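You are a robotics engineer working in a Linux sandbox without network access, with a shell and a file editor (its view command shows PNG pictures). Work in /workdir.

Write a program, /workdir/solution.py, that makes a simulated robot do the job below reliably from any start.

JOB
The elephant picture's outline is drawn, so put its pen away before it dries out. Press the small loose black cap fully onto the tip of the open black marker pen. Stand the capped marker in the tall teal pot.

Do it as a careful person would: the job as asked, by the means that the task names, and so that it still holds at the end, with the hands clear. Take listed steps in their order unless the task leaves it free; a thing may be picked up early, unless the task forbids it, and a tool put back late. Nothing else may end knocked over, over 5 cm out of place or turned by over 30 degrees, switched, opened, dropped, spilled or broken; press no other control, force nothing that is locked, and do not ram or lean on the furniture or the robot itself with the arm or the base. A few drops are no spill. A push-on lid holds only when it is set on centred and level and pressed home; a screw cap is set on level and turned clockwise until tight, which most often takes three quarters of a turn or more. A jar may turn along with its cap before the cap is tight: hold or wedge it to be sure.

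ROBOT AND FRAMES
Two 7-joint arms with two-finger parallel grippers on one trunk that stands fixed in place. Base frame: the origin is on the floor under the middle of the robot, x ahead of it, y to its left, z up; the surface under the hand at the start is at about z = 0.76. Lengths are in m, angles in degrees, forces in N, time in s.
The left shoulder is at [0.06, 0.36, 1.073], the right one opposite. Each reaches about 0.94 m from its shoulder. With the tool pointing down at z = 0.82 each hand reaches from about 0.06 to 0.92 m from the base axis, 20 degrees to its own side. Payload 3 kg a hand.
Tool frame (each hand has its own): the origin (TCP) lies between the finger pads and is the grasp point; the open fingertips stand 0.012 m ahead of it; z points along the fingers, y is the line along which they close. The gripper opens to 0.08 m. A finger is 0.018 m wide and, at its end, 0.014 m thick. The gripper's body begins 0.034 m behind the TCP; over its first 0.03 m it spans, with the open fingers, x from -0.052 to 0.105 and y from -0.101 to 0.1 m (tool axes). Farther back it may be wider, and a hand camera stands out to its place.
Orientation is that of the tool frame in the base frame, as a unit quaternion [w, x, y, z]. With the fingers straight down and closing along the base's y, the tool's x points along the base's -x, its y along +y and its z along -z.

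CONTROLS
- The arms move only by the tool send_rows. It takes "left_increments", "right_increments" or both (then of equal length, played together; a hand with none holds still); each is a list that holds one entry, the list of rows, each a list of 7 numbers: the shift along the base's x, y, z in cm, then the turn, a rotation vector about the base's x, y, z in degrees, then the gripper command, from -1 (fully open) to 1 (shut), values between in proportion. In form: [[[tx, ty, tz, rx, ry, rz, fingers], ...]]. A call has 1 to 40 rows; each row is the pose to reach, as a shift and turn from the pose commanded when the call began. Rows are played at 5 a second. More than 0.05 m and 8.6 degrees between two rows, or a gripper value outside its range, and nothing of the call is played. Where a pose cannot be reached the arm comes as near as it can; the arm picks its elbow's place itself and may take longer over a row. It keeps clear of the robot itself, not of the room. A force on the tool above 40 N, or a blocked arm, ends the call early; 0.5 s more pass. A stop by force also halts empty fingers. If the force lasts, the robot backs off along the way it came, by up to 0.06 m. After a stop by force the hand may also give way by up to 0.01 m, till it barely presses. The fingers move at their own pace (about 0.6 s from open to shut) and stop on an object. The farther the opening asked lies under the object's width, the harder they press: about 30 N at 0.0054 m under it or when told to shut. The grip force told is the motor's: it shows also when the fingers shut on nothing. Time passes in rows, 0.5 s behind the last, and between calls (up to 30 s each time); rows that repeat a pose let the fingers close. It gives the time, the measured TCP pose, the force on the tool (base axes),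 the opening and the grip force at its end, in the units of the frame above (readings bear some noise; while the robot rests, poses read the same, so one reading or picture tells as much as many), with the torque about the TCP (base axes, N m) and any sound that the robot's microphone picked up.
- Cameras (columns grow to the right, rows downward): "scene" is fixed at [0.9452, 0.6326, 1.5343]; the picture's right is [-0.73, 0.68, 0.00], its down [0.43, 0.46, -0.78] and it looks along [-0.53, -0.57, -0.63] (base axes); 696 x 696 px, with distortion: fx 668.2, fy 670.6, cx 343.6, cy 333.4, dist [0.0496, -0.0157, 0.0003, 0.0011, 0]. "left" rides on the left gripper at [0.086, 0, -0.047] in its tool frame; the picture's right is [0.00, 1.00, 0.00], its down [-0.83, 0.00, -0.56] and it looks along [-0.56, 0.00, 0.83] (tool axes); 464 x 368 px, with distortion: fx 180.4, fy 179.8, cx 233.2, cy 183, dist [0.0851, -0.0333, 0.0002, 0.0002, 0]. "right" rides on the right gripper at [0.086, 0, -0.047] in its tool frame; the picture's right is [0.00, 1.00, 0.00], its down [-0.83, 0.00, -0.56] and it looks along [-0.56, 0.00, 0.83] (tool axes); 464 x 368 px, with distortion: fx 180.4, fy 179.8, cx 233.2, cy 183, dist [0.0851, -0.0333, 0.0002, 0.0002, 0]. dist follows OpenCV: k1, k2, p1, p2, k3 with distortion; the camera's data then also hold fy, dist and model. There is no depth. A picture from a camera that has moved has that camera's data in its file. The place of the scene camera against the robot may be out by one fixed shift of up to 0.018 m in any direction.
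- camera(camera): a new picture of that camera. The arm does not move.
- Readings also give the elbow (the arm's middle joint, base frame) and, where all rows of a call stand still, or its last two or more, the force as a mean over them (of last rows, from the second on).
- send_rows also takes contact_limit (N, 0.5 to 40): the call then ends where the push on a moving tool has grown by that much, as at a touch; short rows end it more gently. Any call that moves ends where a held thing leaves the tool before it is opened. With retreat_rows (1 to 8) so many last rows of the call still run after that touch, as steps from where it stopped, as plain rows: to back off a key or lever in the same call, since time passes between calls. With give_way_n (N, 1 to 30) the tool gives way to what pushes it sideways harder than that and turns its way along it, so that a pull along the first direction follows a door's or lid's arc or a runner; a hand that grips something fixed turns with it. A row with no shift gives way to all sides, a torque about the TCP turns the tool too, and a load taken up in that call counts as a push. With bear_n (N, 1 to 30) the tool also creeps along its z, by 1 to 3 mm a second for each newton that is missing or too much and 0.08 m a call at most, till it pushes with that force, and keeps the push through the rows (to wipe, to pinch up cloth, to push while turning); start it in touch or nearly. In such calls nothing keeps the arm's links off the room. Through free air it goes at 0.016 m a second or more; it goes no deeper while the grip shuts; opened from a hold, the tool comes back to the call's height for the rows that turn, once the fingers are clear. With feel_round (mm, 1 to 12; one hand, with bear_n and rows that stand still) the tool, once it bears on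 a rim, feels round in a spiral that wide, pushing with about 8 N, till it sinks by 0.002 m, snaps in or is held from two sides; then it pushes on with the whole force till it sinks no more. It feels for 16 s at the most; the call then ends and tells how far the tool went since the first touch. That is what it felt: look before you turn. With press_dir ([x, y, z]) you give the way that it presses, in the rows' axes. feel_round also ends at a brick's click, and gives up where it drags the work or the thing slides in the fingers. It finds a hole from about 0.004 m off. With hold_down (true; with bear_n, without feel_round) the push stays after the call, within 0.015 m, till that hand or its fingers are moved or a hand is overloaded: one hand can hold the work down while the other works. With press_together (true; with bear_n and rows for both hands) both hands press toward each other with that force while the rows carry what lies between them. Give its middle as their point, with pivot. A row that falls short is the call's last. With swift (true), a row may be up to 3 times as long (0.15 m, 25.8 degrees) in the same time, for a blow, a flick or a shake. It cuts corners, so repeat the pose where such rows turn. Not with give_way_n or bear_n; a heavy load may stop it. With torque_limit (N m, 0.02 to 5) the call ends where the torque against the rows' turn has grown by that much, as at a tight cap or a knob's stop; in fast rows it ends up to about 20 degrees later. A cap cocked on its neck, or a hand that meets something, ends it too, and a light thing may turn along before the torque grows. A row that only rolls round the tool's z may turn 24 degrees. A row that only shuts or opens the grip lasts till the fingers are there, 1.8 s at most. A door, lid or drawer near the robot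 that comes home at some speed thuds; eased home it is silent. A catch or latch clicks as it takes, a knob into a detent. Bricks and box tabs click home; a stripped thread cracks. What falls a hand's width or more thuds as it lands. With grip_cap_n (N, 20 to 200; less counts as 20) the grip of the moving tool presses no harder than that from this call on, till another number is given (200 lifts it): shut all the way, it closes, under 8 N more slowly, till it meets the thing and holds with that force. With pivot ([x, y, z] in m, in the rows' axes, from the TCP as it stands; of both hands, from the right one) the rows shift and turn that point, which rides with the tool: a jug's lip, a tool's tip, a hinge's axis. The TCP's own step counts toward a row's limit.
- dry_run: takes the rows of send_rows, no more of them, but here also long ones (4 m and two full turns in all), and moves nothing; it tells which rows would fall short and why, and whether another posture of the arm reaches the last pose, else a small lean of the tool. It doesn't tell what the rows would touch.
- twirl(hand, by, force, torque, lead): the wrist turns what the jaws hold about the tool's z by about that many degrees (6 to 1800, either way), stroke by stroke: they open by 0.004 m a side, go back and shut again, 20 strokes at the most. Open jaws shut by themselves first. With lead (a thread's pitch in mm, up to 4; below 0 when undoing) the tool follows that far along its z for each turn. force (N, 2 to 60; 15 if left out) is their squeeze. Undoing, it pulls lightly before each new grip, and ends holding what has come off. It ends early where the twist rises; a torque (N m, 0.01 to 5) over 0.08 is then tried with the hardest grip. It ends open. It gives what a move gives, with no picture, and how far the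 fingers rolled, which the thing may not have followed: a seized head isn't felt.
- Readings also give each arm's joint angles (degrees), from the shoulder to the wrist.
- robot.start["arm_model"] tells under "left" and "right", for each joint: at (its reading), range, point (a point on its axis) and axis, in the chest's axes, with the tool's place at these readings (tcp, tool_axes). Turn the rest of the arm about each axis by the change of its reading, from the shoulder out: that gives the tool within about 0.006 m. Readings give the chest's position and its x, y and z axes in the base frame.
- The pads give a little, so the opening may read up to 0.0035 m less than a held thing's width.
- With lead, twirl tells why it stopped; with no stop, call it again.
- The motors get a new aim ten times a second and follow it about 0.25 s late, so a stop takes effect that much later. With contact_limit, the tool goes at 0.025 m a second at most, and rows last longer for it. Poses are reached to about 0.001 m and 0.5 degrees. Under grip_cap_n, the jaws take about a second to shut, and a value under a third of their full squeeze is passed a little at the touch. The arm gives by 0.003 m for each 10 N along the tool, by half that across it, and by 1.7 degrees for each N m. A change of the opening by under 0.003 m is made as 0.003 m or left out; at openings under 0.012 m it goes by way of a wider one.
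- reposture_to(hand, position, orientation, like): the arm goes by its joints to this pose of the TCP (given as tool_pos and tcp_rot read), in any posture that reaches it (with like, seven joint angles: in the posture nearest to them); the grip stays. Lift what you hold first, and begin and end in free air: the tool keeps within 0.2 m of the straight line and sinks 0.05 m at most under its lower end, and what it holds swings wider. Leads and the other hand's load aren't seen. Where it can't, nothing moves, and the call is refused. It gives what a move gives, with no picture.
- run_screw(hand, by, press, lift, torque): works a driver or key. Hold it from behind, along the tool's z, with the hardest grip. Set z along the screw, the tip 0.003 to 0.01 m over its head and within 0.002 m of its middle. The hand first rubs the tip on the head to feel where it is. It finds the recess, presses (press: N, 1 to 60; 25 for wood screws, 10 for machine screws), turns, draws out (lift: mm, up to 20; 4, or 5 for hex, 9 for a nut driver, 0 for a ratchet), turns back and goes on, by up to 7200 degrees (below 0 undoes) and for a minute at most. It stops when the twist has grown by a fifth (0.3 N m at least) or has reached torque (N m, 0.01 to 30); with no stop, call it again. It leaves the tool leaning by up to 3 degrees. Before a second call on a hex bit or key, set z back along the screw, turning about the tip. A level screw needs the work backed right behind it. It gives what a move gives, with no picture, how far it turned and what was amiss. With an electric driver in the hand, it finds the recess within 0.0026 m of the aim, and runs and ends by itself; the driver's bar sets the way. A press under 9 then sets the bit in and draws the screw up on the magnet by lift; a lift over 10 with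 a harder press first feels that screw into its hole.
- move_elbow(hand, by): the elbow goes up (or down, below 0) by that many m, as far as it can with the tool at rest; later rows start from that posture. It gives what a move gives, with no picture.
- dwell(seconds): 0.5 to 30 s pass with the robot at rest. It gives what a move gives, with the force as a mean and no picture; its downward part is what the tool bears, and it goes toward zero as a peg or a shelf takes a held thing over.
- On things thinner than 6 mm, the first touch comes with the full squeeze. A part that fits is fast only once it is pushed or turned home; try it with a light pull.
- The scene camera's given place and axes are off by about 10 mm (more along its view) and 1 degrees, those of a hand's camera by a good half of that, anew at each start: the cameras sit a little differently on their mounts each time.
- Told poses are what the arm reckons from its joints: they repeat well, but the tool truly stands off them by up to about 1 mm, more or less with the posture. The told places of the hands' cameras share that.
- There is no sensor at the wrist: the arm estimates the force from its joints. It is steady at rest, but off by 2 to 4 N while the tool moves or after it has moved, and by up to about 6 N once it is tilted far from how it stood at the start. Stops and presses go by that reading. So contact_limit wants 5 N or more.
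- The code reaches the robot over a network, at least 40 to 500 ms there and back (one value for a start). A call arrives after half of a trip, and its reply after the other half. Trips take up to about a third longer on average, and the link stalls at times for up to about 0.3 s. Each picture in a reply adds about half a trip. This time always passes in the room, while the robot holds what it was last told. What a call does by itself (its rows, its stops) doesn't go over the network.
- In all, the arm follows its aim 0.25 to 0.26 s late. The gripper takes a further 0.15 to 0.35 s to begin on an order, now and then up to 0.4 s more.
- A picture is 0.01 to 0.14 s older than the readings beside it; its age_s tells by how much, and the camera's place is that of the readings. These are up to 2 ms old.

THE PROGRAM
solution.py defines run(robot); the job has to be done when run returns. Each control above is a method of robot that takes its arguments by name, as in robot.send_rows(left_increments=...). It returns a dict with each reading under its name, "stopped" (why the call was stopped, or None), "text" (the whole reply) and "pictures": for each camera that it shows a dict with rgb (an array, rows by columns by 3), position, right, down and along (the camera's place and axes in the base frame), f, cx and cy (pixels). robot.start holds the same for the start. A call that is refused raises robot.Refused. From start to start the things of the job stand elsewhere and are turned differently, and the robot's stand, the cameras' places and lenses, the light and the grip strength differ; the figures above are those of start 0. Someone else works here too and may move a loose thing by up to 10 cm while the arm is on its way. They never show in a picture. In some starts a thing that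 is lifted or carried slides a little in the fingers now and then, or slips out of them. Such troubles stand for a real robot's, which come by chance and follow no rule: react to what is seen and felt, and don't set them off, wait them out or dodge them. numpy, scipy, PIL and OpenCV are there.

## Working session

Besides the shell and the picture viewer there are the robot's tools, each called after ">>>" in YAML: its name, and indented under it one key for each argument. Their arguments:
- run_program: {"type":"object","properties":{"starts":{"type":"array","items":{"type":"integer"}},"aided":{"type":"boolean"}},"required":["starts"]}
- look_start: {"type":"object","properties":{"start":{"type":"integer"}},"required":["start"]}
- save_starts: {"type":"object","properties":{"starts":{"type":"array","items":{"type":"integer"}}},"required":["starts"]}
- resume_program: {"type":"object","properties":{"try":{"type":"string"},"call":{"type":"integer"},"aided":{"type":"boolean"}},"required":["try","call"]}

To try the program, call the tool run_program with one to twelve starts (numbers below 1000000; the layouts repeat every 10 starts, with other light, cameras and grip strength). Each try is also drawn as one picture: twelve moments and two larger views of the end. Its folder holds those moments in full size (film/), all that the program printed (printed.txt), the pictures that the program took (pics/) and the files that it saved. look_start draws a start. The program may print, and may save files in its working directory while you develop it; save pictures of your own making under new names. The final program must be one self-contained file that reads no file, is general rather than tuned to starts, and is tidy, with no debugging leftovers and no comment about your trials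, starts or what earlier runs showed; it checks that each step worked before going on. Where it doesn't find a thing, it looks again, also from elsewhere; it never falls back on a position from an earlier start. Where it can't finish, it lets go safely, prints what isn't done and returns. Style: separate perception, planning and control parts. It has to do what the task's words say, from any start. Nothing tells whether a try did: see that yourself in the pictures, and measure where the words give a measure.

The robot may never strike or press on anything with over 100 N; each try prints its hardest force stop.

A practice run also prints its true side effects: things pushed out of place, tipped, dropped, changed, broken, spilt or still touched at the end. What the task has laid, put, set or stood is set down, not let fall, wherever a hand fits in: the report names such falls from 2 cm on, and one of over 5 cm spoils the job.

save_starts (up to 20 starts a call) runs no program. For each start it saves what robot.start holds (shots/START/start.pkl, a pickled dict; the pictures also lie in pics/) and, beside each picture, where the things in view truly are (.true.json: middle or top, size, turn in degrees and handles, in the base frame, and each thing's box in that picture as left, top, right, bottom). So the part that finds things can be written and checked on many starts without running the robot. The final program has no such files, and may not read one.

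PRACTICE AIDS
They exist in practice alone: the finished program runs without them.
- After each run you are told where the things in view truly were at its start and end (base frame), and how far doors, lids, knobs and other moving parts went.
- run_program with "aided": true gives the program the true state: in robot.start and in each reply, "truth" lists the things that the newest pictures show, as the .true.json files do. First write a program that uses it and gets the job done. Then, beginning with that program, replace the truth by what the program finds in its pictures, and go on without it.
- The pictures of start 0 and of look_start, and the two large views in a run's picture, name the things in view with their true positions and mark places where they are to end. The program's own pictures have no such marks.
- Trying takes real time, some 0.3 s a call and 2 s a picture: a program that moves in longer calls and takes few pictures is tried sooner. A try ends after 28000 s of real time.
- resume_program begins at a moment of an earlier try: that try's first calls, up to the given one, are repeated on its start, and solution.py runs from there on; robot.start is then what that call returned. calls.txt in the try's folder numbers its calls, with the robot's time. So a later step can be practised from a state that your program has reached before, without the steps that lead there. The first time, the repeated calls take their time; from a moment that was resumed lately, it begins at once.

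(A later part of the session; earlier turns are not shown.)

View /tmp/m0.png

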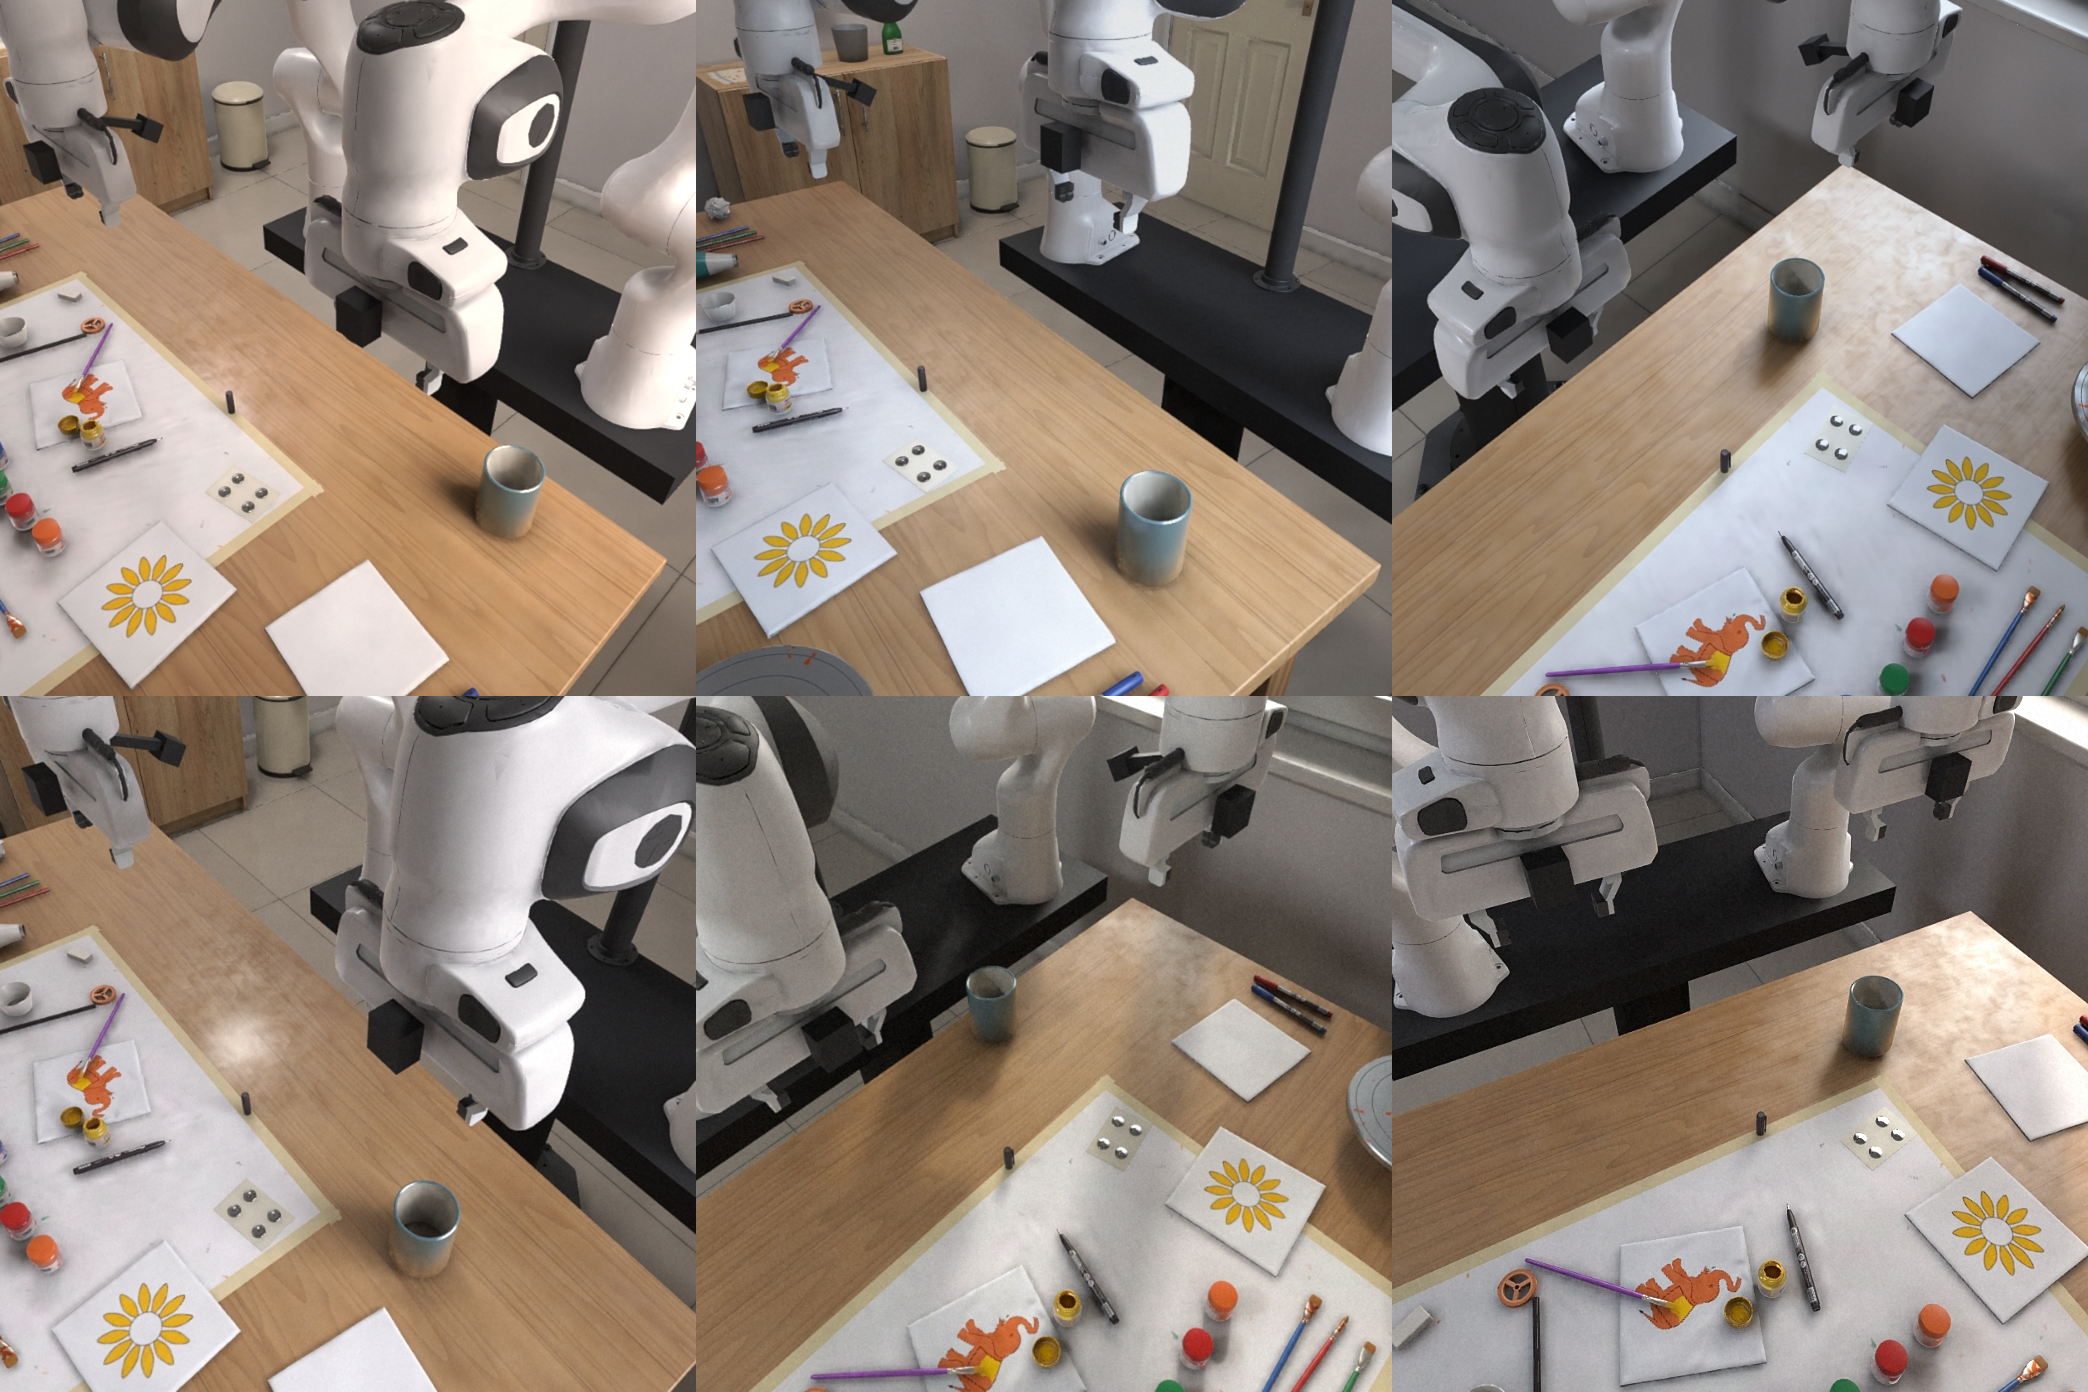

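View /tmp/m1.png

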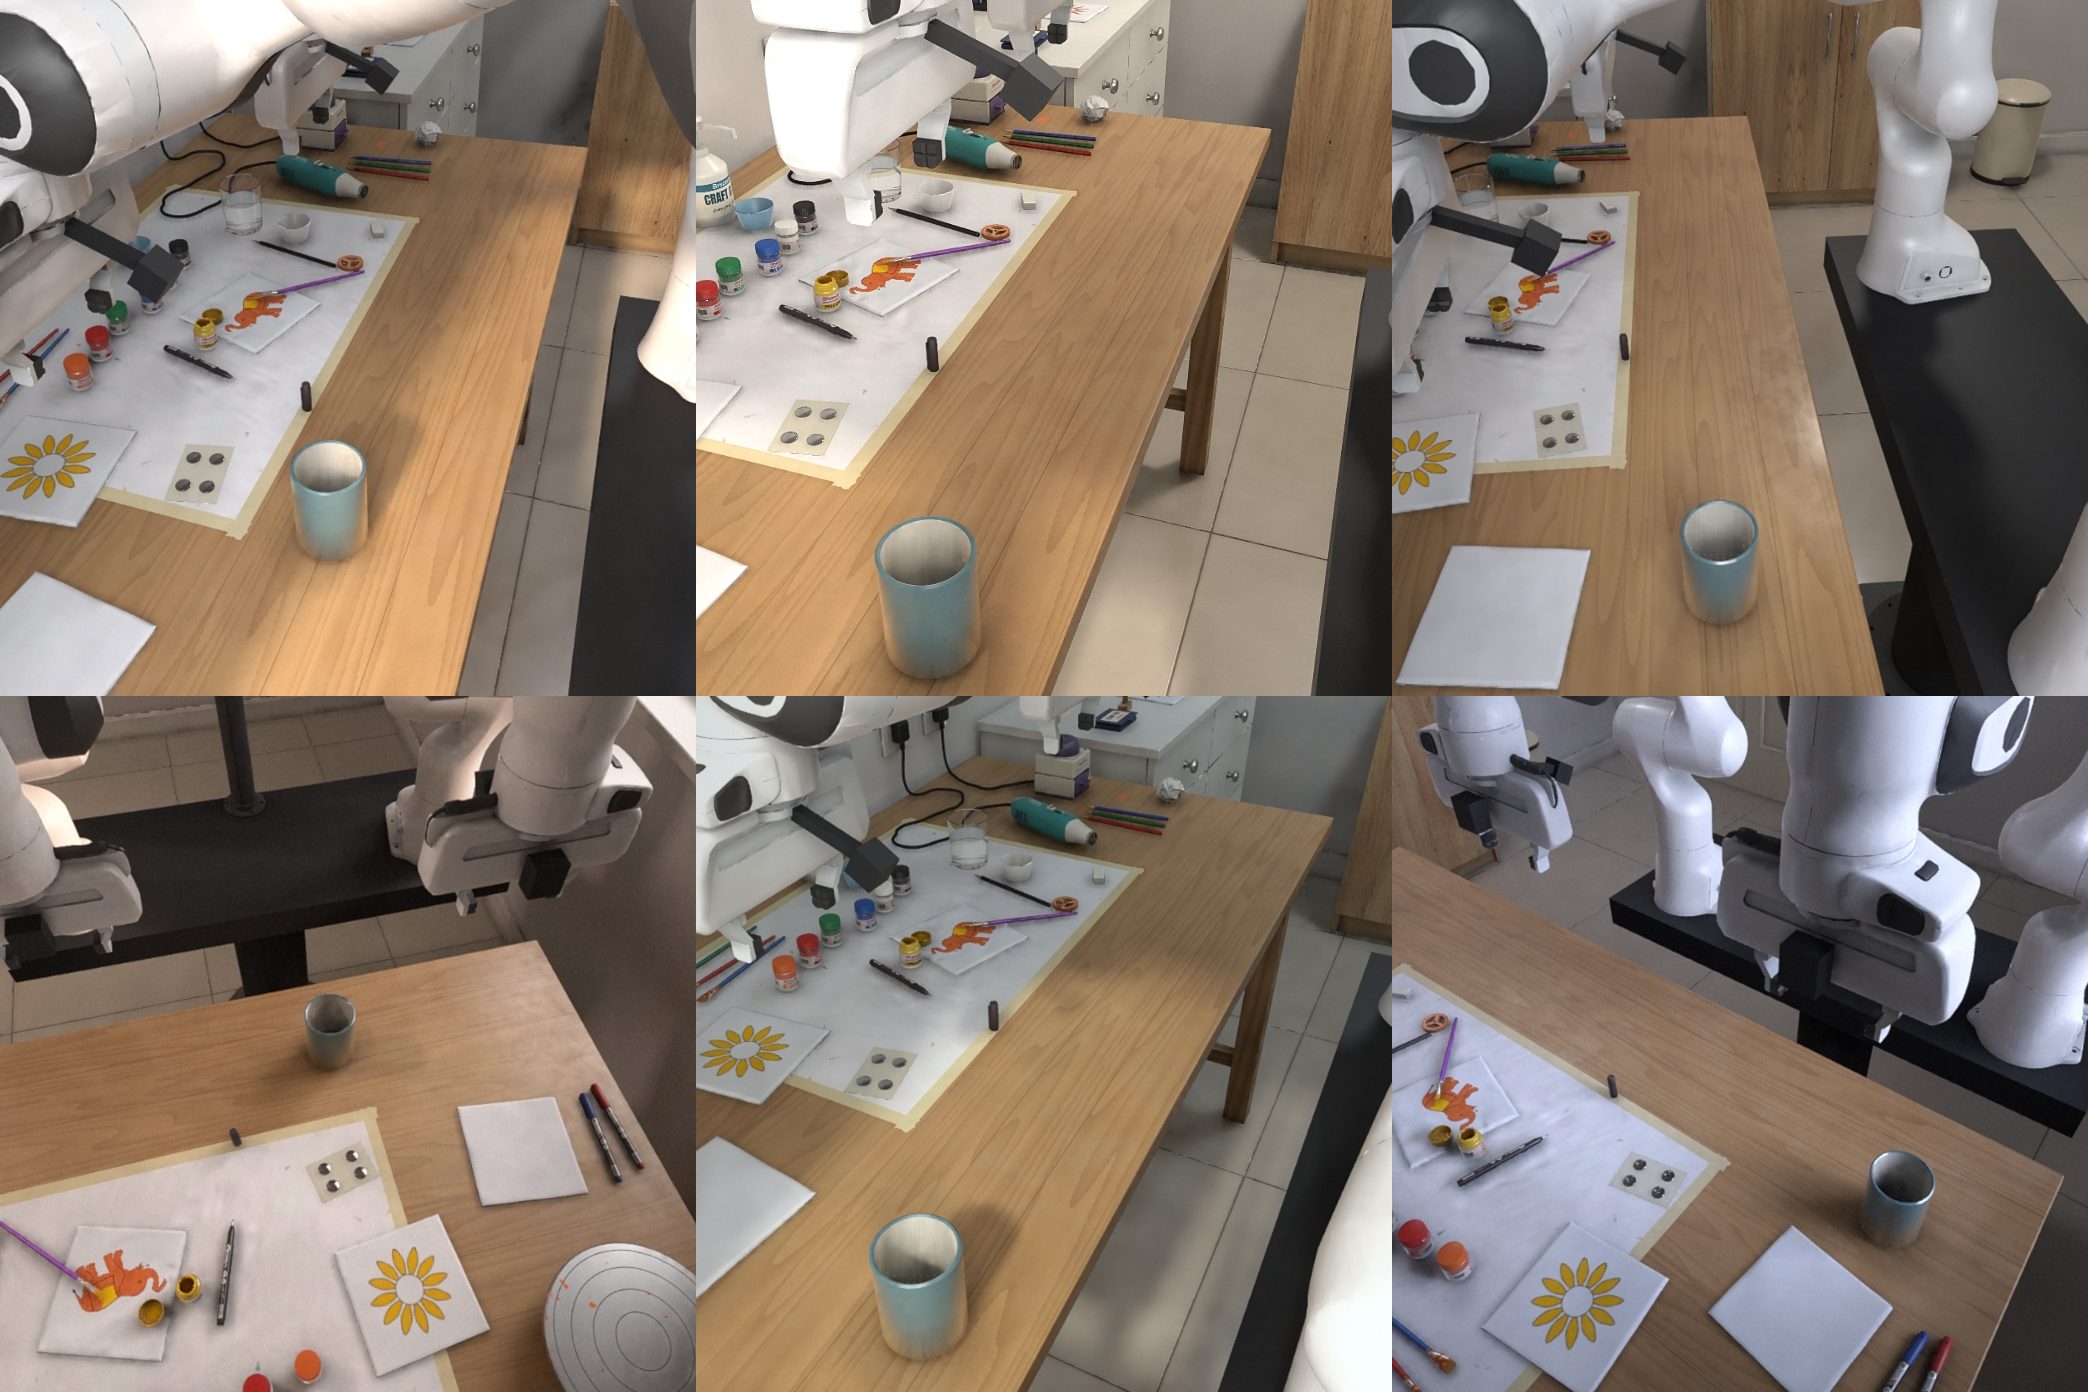

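```bash
mkdir -p /workdir/dev; cd /workdir; cat > dev/base0.py <<'E'
import numpy as np, pickle, cv2
from scipy.spatial.transform import Rotation as Rot
def qR(q): return Rot.from_quat([q[1],q[2],q[3],q[0]]).as_matrix()
def rv(v): return Rot.from_rotvec(np.radians(np.array(v,float))).as_matrix()
DOWN=np.diag([-1.,1,-1])
def unit(v): v=np.array(v,float); return v/np.linalg.norm(v)
def frame(z,x):
    z=unit(z); x=np.array(x,float); x=unit(x-z*(x@z)); return np.column_stack([x,np.cross(z,x),z])
class Bot:
    def __init__(s,robot):
        s.r=robot; s.last=robot.start; s.grip={h:(-1. if robot.start[h+'_opening']>0.07 else 1.) for h in('left','right')}; s.log=[]; s.truth=robot.start.get('truth')
    def pose(s,h): return np.array(s.last[h+'_tool_pos']),qR(s.last[h+'_tcp_rot'])
    def upd(s,o):
        if 'left_tool_pos' in o: s.last=o
        if o.get('truth'): s.truth=o['truth']
        return o
    def move(s,goals,step=0.04,astep=8,hold=0,**kw):
        pl={};n=1
        for h,g in goals.items():
            p0,R0=s.pose(h); p=g[0] if g[0] is not None else p0; R=g[1] if g[1] is not None else R0
            d=np.array(p)-p0; w=np.degrees(Rot.from_matrix(R@R0.T).as_rotvec())
            if len(g)>2: s.grip[h]=g[2]
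            pl[h]=(d,w); n=max(n,int(np.ceil(np.linalg.norm(d)/step)),int(np.ceil(np.linalg.norm(w)/astep)))
        n=min(n,40-hold)
        for h,(d,w) in pl.items():
            kw[h+'_increments']=[[[*map(float,d*100*min(i/n,1)),*map(float,w*min(i/n,1)),float(s.grip[h])] for i in range(1,n+1+hold)]]
        o=s.upd(s.r.send_rows(**kw))
        if o['stopped']: print('STOP',o['stopped'])
        return o
    def rel(s,h,d,n=1,w=(0,0,0),grip=None,hold=0,**kw):
        if grip is not None: s.grip[h]=grip
        d=np.array(d,float);w=np.array(w,float)
        kw[h+'_increments']=[[[*map(float,d*100*min(i/n,1)),*map(float,w*min(i/n,1)),float(s.grip[h])] for i in range(1,n+1+hold)]]
        o=s.upd(s.r.send_rows(**kw))
        if o['stopped']: print('STOP',o['stopped'])
        return o
    def pic(s,c,tag=''):
        o=s.r.camera(camera=c); s.upd(o)
        s.log.append(dict(cam=c,tag=tag,pic=o['pictures'][c],truth=o.get('truth'),read={k:v for k,v in s.last.items() if k not in('pictures','truth','arm_model','text')}))
        return o
    def save(s): pickle.dump(s.log,open('log.pkl','wb'))
    def th(s,name,near=None):
        c=[t for t in s.truth if t['name']==name]
        if near is not None: c.sort(key=lambda t:np.linalg.norm(np.array(t['centre'])-near))
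        return c[0] if c else None
E
cat dev/base0.py > solution.py; cat >> solution.py <<'E'
def run(robot):
    b=Bot(robot)
    pen=b.th('marker pen'); P=np.array(pen['centre']); cap=b.th('marker cap',P); C=np.array(cap['centre'])
    print(pen,cap)
    o=b.move({'right':(P+[0,0,0.10],DOWN)})
    print(o['text']); print(o.keys(), o['pictures'].keys())
    o=b.pic('right'); print(o['text']); print(o.keys())
    R=rv([0,0,-15])@DOWN
    b.move({'right':(P+[0,0,0.06],R,-0.0)}); b.pic('right')
    b.move({'right':(P+[0,0,0.02],R,0.2)}); b.pic('right')
    b.move({'right':(P+[0,0,0.1],R)})
    b.move({'right':(C+[0.0,0,0.1],DOWN,-1)}); b.pic('right')
    b.move({'right':(C+[0.07,0,0.04],DOWN)}); b.pic('right')
    b.move({'right':(C+[0.04,0,0.02],DOWN)}); b.pic('right')
    b.move({'right':(C+[0.0,0,0.0],DOWN)}); b.pic('right'); b.pic('scene')
    b.move({'right':(C+[0.0,0,0.06],DOWN)})
    b.move({'right':(C+[0.0,0,0.06],rv([0,0,90])@DOWN)}); b.pic('right')
    b.move({'right':(C+[0.0,0,0.0],rv([0,0,90])@DOWN)}); b.pic('right')
    b.move({'right':(C+[0.0,0,0.1],rv([0,0,90])@DOWN)})
    b.save()
E
```

```text
(no output)
```

>>> run_program:
  starts: [0]
  aided: true

```text
start 0: the program ran to its end; ended at 17 s after 22 calls; force stops 0; side effects: none; picture: runs/002_start0/film.png
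truly, at the start (base frame, m): marker pen middle [0.743, -0.079, 0.765], turned 75.0 degrees; brush pot middle [0.413, 0.37, 0.81], turned -8.0 degrees; paint jar middle [0.758, -0.127, 0.779], turned -118.0 degrees; marker cap middle [0.57, -0.039, 0.781], turned -90.0 degrees; blank board middle [0.68, 0.36, 0.762], turned -97.0 degrees; paint jar lid middle [0.772, -0.177, 0.77], turned -90.0 degrees; elephant picture middle [0.731, -0.221, 0.762], turned -107.0 degrees; paint jar lid middle [0.879, -0.186, 0.795], turned -104.0 degrees; marker cap middle [0.642, 0.484, 0.766], turned 85.0 degrees; paint jar lid middle [0.897, -0.124, 0.795], turned -91.0 degrees; paint jar lid middle [0.888, -0.062, 0.795], turned -78.0 degrees; flat paintbrush middle [0.668, -0.303, 0.767], turned 45.0 degrees; blue marker pen middle [0.695, 0.48, 0.766], turned 85.0 degrees; marker cap middle [0.632, 0.51, 0.766], turned 92.0 degrees; paint jar lid middle [0.879, 0.0, 0.795], turned -115.0 degrees; stick-on mirror middle [0.632, 0.119, 0.762], turned -90.0 degrees
truly, at the end (base frame, m): marker pen middle [0.743, -0.079, 0.765], turned 75.0 degrees; brush pot middle [0.413, 0.37, 0.81], turned -8.0 degrees; marker cap middle [0.57, -0.039, 0.781], turned -90.0 degrees; stick-on mirror middle [0.641, 0.076, 0.762], turned -90.0 degrees; stick-on mirror middle [0.668, 0.081, 0.762], turned -90.0 degrees; backing card middle [0.65, 0.1, 0.76], turned -78.0 degrees; stick-on mirror middle [0.632, 0.119, 0.762], turned -90.0 degrees; stick-on mirror middle [0.659, 0.124, 0.762], turned -90.0 degrees; paint jar middle [0.758, -0.127, 0.779], turned -118.0 degrees; paint jar lid middle [0.772, -0.177, 0.77], turned -90.0 degrees; elephant picture middle [0.731, -0.221, 0.762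], turned -107.0 degrees; flat paintbrush middle [0.668, -0.303, 0.767], turned 45.0 degrees; paint jar lid middle [0.879, 0.0, 0.795], turned -115.0 degrees; paint jar middle [0.879, 0.0, 0.779], turned -115.0 degrees; paint jar lid middle [0.888, -0.062, 0.795], turned -78.0 degrees; paint jar middle [0.888, -0.062, 0.779], turned -78.0 degrees
{'name': 'marker pen', 'centre': [0.743, -0.079, 0.765], 'size': [0.011, 0.011, 0.131], 'yaw': 75.0, 'tilt': 90, 'foot_top_z': [0.759, 0.772]} {'name': 'marker cap', 'centre': [0.57, -0.039, 0.781], 'size': [0.014, 0.012, 0.042], 'yaw': -90.0, 'tilt': 0, 'foot_top_z': [0.76, 0.802]}
t: 2.2
left_tool_pos: [0.5987, 0.3155, 1.1288]
left_tcp_rot: [0.0, 0.0, 1.0, 0.0]
left_ft_force: [-0.5, 2.4, 0.8]
left_wrist_torque: [-0.17, -0.03, -0.06]
left_opening: 0.0801
left_grasp_force: 0.0
left_joint angles: [4.5, -3.3, 0.2, 113.8, 0.0, 69.4, 4.7]
left_elbow: [0.1239, 0.3548, 1.393]
right_tool_pos: [0.7433, -0.0789, 0.866]
right_tcp_rot: [0.0, 0.0, 1.0, 0.0]
right_ft_force: [0.0, 0.4, 2.1]
right_wrist_torque: [-0.07, -0.07, -0.17]
right_opening: 0.0801
right_grasp_force: 0.0
right_joint angles: [18.9, 47.7, 4.7, 77.4, -4.2, 55.1, 24.5]
right_elbow: [0.3311, -0.26, 1.2251]
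right joints allow a turn about the tool's z of: [110.0, -250.0]
chest position: [-0.0001, -0.0, 1.0731]
chest axes: [[1.0, 0.0, 0.0003], [0.0, 1.0, 0.0], [-0.0003, 0.0, 1.0]]
dict_keys(['stopped', 'text', 't', 'left_tool_pos', 'left_tcp_rot', 'left_ft_force', 'left_wrist_torque', 'left_opening', 'left_grasp_force', 'left_joint angles', 'left_elbow', 'right_tool_pos', 'right_tcp_rot', 'right_ft_force', 'right_wrist_torque', 'right_opening', 'right_grasp_force', 'right_joint angles', 'right_elbow', "right joints allow a turn about the tool's z of", 'chest position', 'chest axes', 'truth', 'pictures']) dict_keys([])
taken
dict_keys(['stopped', 'text', 'taken', 'truth', 'pictures'])
```

```bash
cd /workdir; ls -R runs/002_start0; cat runs/002_start0/calls.txt | cut -c1-200| head -30; cat > dev/mont.py <<'E'
import sys,glob
from PIL import Image, ImageDraw
def mont(files,out,cols=3,scale=1.5,crop=None):
    ims=[Image.open(f).convert('RGB') for f in files]
    if crop: ims=[i.crop(crop) for i in ims]
    w,h=ims[0].size; w=int(w*scale);h=int(h*scale)
    W=Image.new('RGB',(w*cols,h*((len(ims)+cols-1)//cols)))
    for k,i in enumerate(ims):
        i=i.resize((w,h),Image.BICUBIC); ImageDraw.Draw(i).text((3,3),files[k].split('/')[-1],fill=(255,0,0)); W.paste(i,(w*(k%cols),h*(k//cols)))
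    W.save(out)
if __name__=='__main__':
    mont(sys.argv[4:],sys.argv[1],int(sys.argv[2]),float(sys.argv[3]))
E
python3 dev/mont.py /tmp/a.png 3 1.4 $(ls runs/002_start0/pics/*right.png | tail -9)
```

```text
runs/002_start0:
calls.txt
film
film.png
log.pkl
pics
printed.txt
solution.py

runs/002_start0/film:
00_0s.png
01_0s.png
02_5s.png
03_5s.png
04_11s.png
05_11s.png
06_11s.png
07_11s.png
08_16s.png
09_16s.png
10_17s.png
11_17s.png

runs/002_start0/pics:
000_left.json
000_left.png
000_right.json
000_right.png
000_scene.json
000_scene.png
002_right.json
002_right.png
004_right.json
004_right.png
007_right.json
007_right.png
010_right.json
010_right.png
012_right.json
012_right.png
014_right.json
014_right.png
017_right.json
017_right.png
018_scene.json
018_scene.png
021_right.json
021_right.png
023_right.json
023_right.png
1 2.2 s send_rows
2 2.2 s camera
3 3.7 s send_rows
4 3.8 s camera
5 5.0 s send_rows
6 5.1 s camera
7 6.1 s send_rows
8 7.8 s send_rows
9 7.8 s camera
10 9.0 s send_rows
11 9.1 s camera
12 9.9 s send_rows
13 9.9 s camera
14 10.9 s send_rows
15 11.0 s camera
16 11.0 s camera
17 12.1 s send_rows
18 15.0 s send_rows
19 15.1 s camera
20 16.0 s send_rows
21 16.1 s camera
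22 17.3 s send_rows
```

View /tmp/a.png

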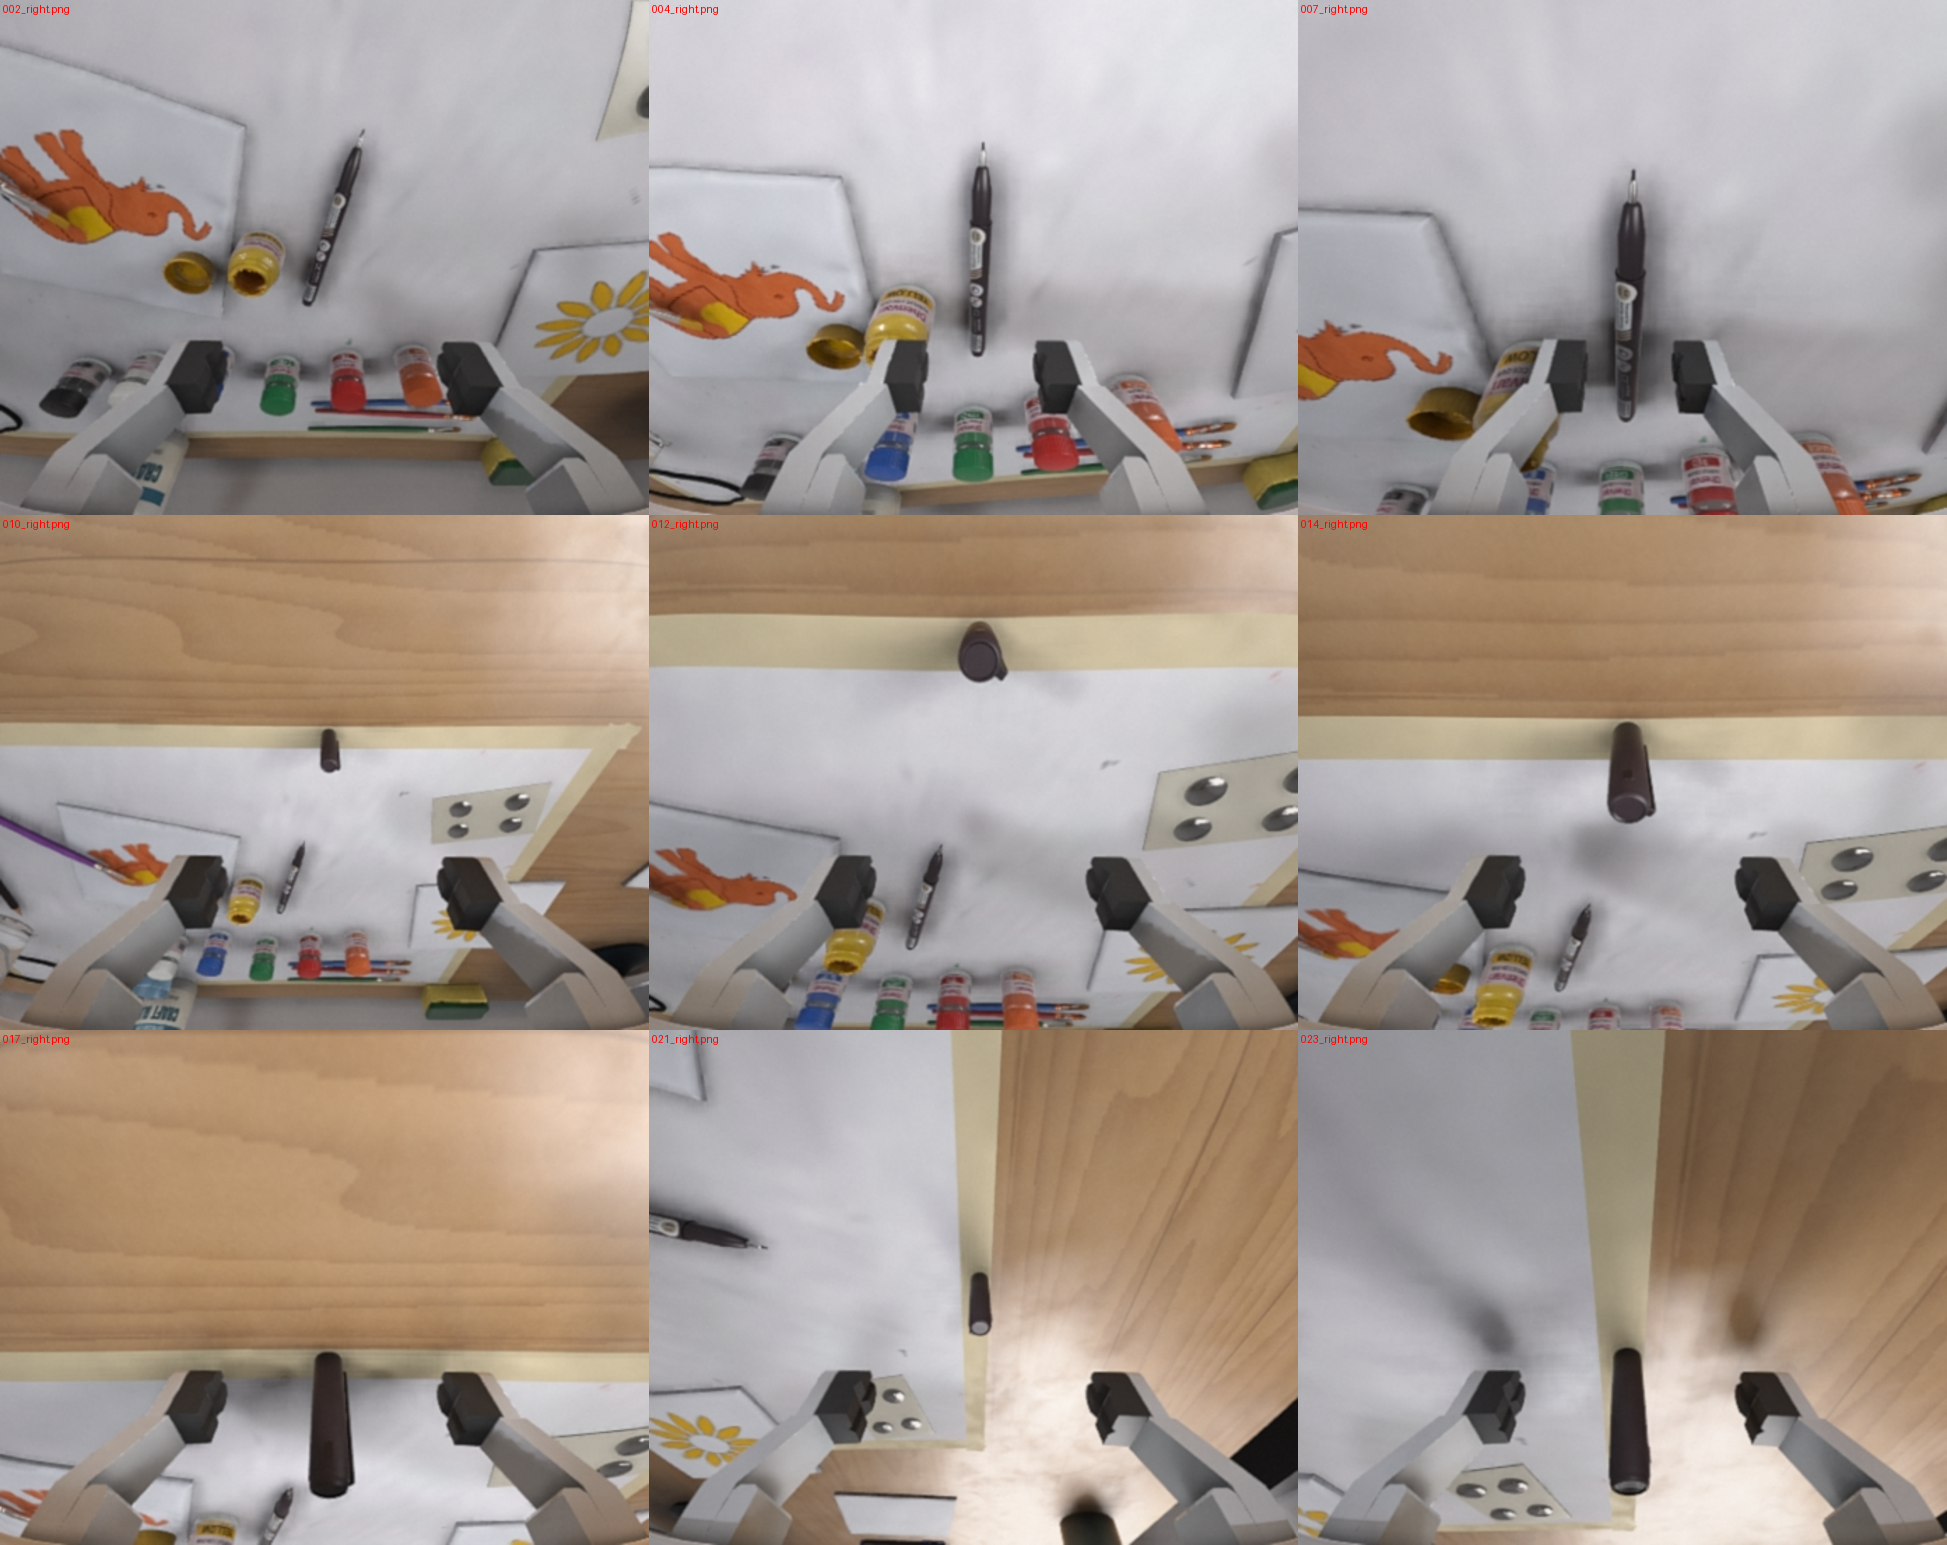

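```bash
cd /workdir; cat dev/base0.py > solution.py; cat >> solution.py <<'E'
def show(b,tag):
    o=b.last
    print(tag,'t',o['t'],'|L',o['left_tool_pos'],o['left_ft_force'],o['left_opening'],o['left_grasp_force'],'|R',o['right_tool_pos'],o['right_ft_force'],o['right_opening'],o['right_grasp_force'],[l for l in o['text'].split('\n') if not l.startswith(('left_','right_','chest','t:','truth')) and 'joints allow' not in l])
def op(w): return 1-2*w/0.08
def run(robot):
    b=Bot(robot)
    pen=b.th('marker pen'); P=np.array(pen['centre']); cap=b.th('marker cap',P); C=np.array(cap['centre'])+[0,-0.001,0]
    a=rv([0,0,165])@np.array([1.,0,0]); R=frame([0,0,-1],a)
    G=P-a*0.022; G[2]=0.7735
    b.move({'right':(G+[0,0,0.06],R,op(0.022))}); b.move({'right':(G+[0,0,0.012],R)}); show(b,'above');b.pic('right')
    b.move({'right':(G-[0,0,0.006],R)},contact_limit=6,step=0.002); show(b,'touch')
    b.move({'right':(G,R)}); show(b,'down')
    b.move({'right':(None,None,1)},hold=3); show(b,'shut'); b.pic('right')
    b.move({'right':(G+[0,0,0.08],R)}); show(b,'lift'); b.pic('right'); print(b.th('marker pen'))
    b.move({'right':([0.55,-0.33,0.90],R)}); show(b,'park')
    RL=rv([0,0,-115])@DOWN
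    b.move({'left':([C[0],C[1],0.92],RL,op(0.03))});
    b.move({'left':([C[0],C[1],0.83],RL)}); b.pic('left')
    b.move({'left':([C[0],C[1],0.790],RL)},step=0.015); b.pic('left')
    b.move({'left':(None,None,1)},hold=3); show(b,'shut'); b.pic('left')
    b.move({'left':([C[0],C[1],0.88],RL)}); show(b,'lift'); b.pic('left'); print(b.th('marker cap',C))
    th=np.radians(50); az=np.radians(135)
    a=np.array([np.cos(az)*np.cos(th),np.sin(az)*np.cos(th),np.sin(th)])
    Rp=frame(np.array([0,0,-1.])+a*a[2],a)
    T=np.array([0.5,-0.05,0.96])
    Rc=frame(-a,Rp[:,1])
    print('Rp',Rp,'Rc',Rc)
    pp=T-a*(0.0655+0.022)-Rp[:,2]*0.008
    pc=T+a*0.030
    b.move({'left':(pc+a*0.09,Rc)}); show(b,'l'); print(b.last['left_joint angles'])
    b.move({'right':(pp,Rp)}); show(b,'r'); print(b.last['right_joint angles'])
    b.move({'left':(pc+a*0.005,Rc),'right':(pp,Rp)}); show(b,'near'); print(pc+a*0.005,pp)
    b.pic('left'); b.pic('right'); b.pic('scene'); print(b.th('marker cap',T),b.th('marker pen'))
    for d in [0.005,0.015,0.022,0.028,0.031,0.034,0.037,0.040,0.043]:
        b.move({'left':(pc-a*d,Rc)},step=0.003,hold=2); show(b,'in %.3f'%d)
        print('   F',np.round(np.array(b.last['left_ft_force'])@Rc,1),np.round(np.array(b.last['right_ft_force'])@Rc,1),'depth',(pc-b.pose('left')[0])@a,(b.pose('right')[0]-pp)@a)
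        if d in (0.005,0.022,0.031,0.043): b.pic('left'); b.pic('right'); print(b.th('marker cap',T),b.th('marker pen'))
    b.save()
E
```

```text
(no output)
```

>>> run_program:
  starts: [0]
  aided: true

```text
start 0: the program ran to its end; ended at 41 s after 42 calls; force stops 0; side effects: black marker is still touched; black marker/cap is still touched; picture: runs/003_start0/film.png
truly, at the start (base frame, m): marker pen middle [0.743, -0.079, 0.765], turned 75.0 degrees; brush pot middle [0.413, 0.37, 0.81], turned -8.0 degrees; paint jar middle [0.758, -0.127, 0.779], turned -118.0 degrees; marker cap middle [0.57, -0.039, 0.781], turned -90.0 degrees; blank board middle [0.68, 0.36, 0.762], turned -97.0 degrees; paint jar lid middle [0.772, -0.177, 0.77], turned -90.0 degrees; elephant picture middle [0.731, -0.221, 0.762], turned -107.0 degrees; paint jar lid middle [0.879, -0.186, 0.795], turned -104.0 degrees; marker cap middle [0.642, 0.484, 0.766], turned 85.0 degrees; paint jar lid middle [0.897, -0.124, 0.795], turned -91.0 degrees; paint jar lid middle [0.888, -0.062, 0.795], turned -78.0 degrees; flat paintbrush middle [0.668, -0.303, 0.767], turned 45.0 degrees; blue marker pen middle [0.695, 0.48, 0.766], turned 85.0 degrees; marker cap middle [0.632, 0.51, 0.766], turned 92.0 degrees; paint jar lid middle [0.879, 0.0, 0.795], turned -115.0 degrees; stick-on mirror middle [0.632, 0.119, 0.762], turned -90.0 degrees
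truly, at the end (base frame, m): marker pen middle [0.54, -0.094, 0.893], turned 33.0 degrees; brush pot middle [0.413, 0.37, 0.81], turned -8.0 degrees; marker cap middle [0.509, -0.06, 0.943], turned -119.0 degrees; paint jar middle [0.756, -0.133, 0.779], turned -120.0 degrees; stick-on mirror middle [0.641, 0.076, 0.762], turned -90.0 degrees; elephant picture middle [0.73, -0.222, 0.762], turned -107.0 degrees; stick-on mirror middle [0.668, 0.081, 0.762], turned -90.0 degrees; backing card middle [0.65, 0.1, 0.76], turned -78.0 degrees; flat paintbrush middle [0.668, -0.304, 0.767], turned 45.0 degrees; paint jar lid middle [0.772, -0.177, 0.77], turned -90.0 degrees; stick-on mirror middle [0.632, 0.119, 0.762], turned -90.0 degrees; stick-on mirror middle [0.659, 0.124, 0.762], turned -90.0 degrees; tape roll middle [0.63, -0.387, 0.763], turned 96.0 degrees; paint jar lid middle [0.879, -0.186, 0.795], turned -104.0 degrees; paint jar lid middle [0.888, -0.062, 0.795], turned -78.0 degrees; paint jar lid middle [0.879, 0.0, 0.795], turned -115.0 degrees
8465255 -0.0009377681486046136
in 0.022 t 32.2 |L [0.4956, -0.0462, 0.9676] [-2.5, 2.5, 3.2] 0.0111 29.9 |R [0.5447, -0.0963, 0.8966] [1.8, -0.1, -1.7] 0.0093 29.6 []
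   F [-0.  -0.7 -4.7] [ 1.2 -0.1  2.2] depth 0.020451002515384956 -0.002428490161899218
{'name': 'marker cap', 'centre': [0.499, -0.05, 0.96], 'size': [0.014, 0.012, 0.042], 'yaw': -117.0, 'tilt': 40, 'foot_top_z': [0.939, 0.982]} {'name': 'marker pen', 'centre': [0.53, -0.082, 0.908], 'size': [0.011, 0.011, 0.131], 'yaw': 34.0, 'tilt': 40, 'foot_top_z': [0.854, 0.962]}
in 0.028 t 34.0 |L [0.4977, -0.0477, 0.9645] [-8.7, 4.1, 11.0] 0.0111 30.2 |R [0.5464, -0.0987, 0.8941] [6.3, -2.7, -10.3] 0.0093 30.0 []
   F [ -3.3   0.1 -14.2] [ 2.5 -1.7 12. ] depth 0.024462010408673136 -0.006207131128152017
in 0.031 t 35.5 |L [0.4994, -0.0503, 0.9623] [-11.8, 9.0, 17.5] 0.0111 30.3 |R [0.5481, -0.1016, 0.8921] [12.1, -7.2, -16.2] 0.0093 29.6 []
   F [ -2.   -0.  -22.9] [ 3.5  0.  21.2] depth 0.028101741937524675 -0.009830009611681392
{'name': 'marker cap', 'centre': [0.503, -0.054, 0.955], 'size': [0.014, 0.012, 0.042], 'yaw': -117.0, 'tilt': 40, 'foot_top_z': [0.934, 0.977]} {'name': 'marker pen', 'centre': [0.533, -0.087, 0.903], 'size': [0.011, 0.011, 0.131], 'yaw': 33.0, 'tilt': 41, 'foot_top_z': [0.85, 0.957]}
in 0.034 t 37.2 |L [0.5007, -0.0508, 0.9567] [-16.4, 11.9, 19.9] 0.0111 30.8 |R [0.5493, -0.1028, 0.8921] [12.9, -10.2, -17.2] 0.0093 30.2 []
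   F [ -3.2  -2.5 -28.1] [ 1.9  1.5 23.7] depth 0.03320972587880068 -0.01092085635809429
in 0.037 t 38.6 |L [0.5031, -0.0527, 0.9543] [-16.4, 13.0, 19.2] 0.0111 30.7 |R [0.5497, -0.1029, 0.8926] [14.6, -10.4, -16.7] 0.0093 30.4 []
   F [ -2.4  -3.6 -28.1] [ 3.   2.8 24.2] depth 0.037002666296275966 -0.010765093875370845
in 0.040 t 40.0 |L [0.5048, -0.0547, 0.9529] [-18.2, 12.8, 18.0] 0.0111 30.2 |R [0.5496, -0.103, 0.8924] [13.5, -10.3, -16.5] 0.0093 29.6 []
   F [ -3.8  -5.2 -27.9] [ 2.3  2.3 23.5] depth 0.03975685058402916 -0.010918302763994624
in 0.043 t 41.3 |L [0.5058, -0.056, 0.9499] [-17.1, 13.4, 18.3] 0.0111 30.3 |R [0.5496, -0.1035, 0.8922] [14.2, -11.5, -17.8] 0.0093 30.3 []
   F [ -2.6  -4.8 -27.9] [ 1.9  2.5 25.3] depth 0.043100378712031796 -0.011298771391454425
{'name': 'marker cap', 'centre': [0.509, -0.06, 0.943], 'size': [0.014, 0.012, 0.042], 'yaw': -119.0, 'tilt': 40, 'foot_top_z': [0.922, 0.964]} {'name': 'marker pen', 'centre': [0.54, -0.094, 0.893], 'size': [0.011, 0.011, 0.131], 'yaw': 33.0, 'tilt': 45, 'foot_top_z': [0.842, 0.945]}
```

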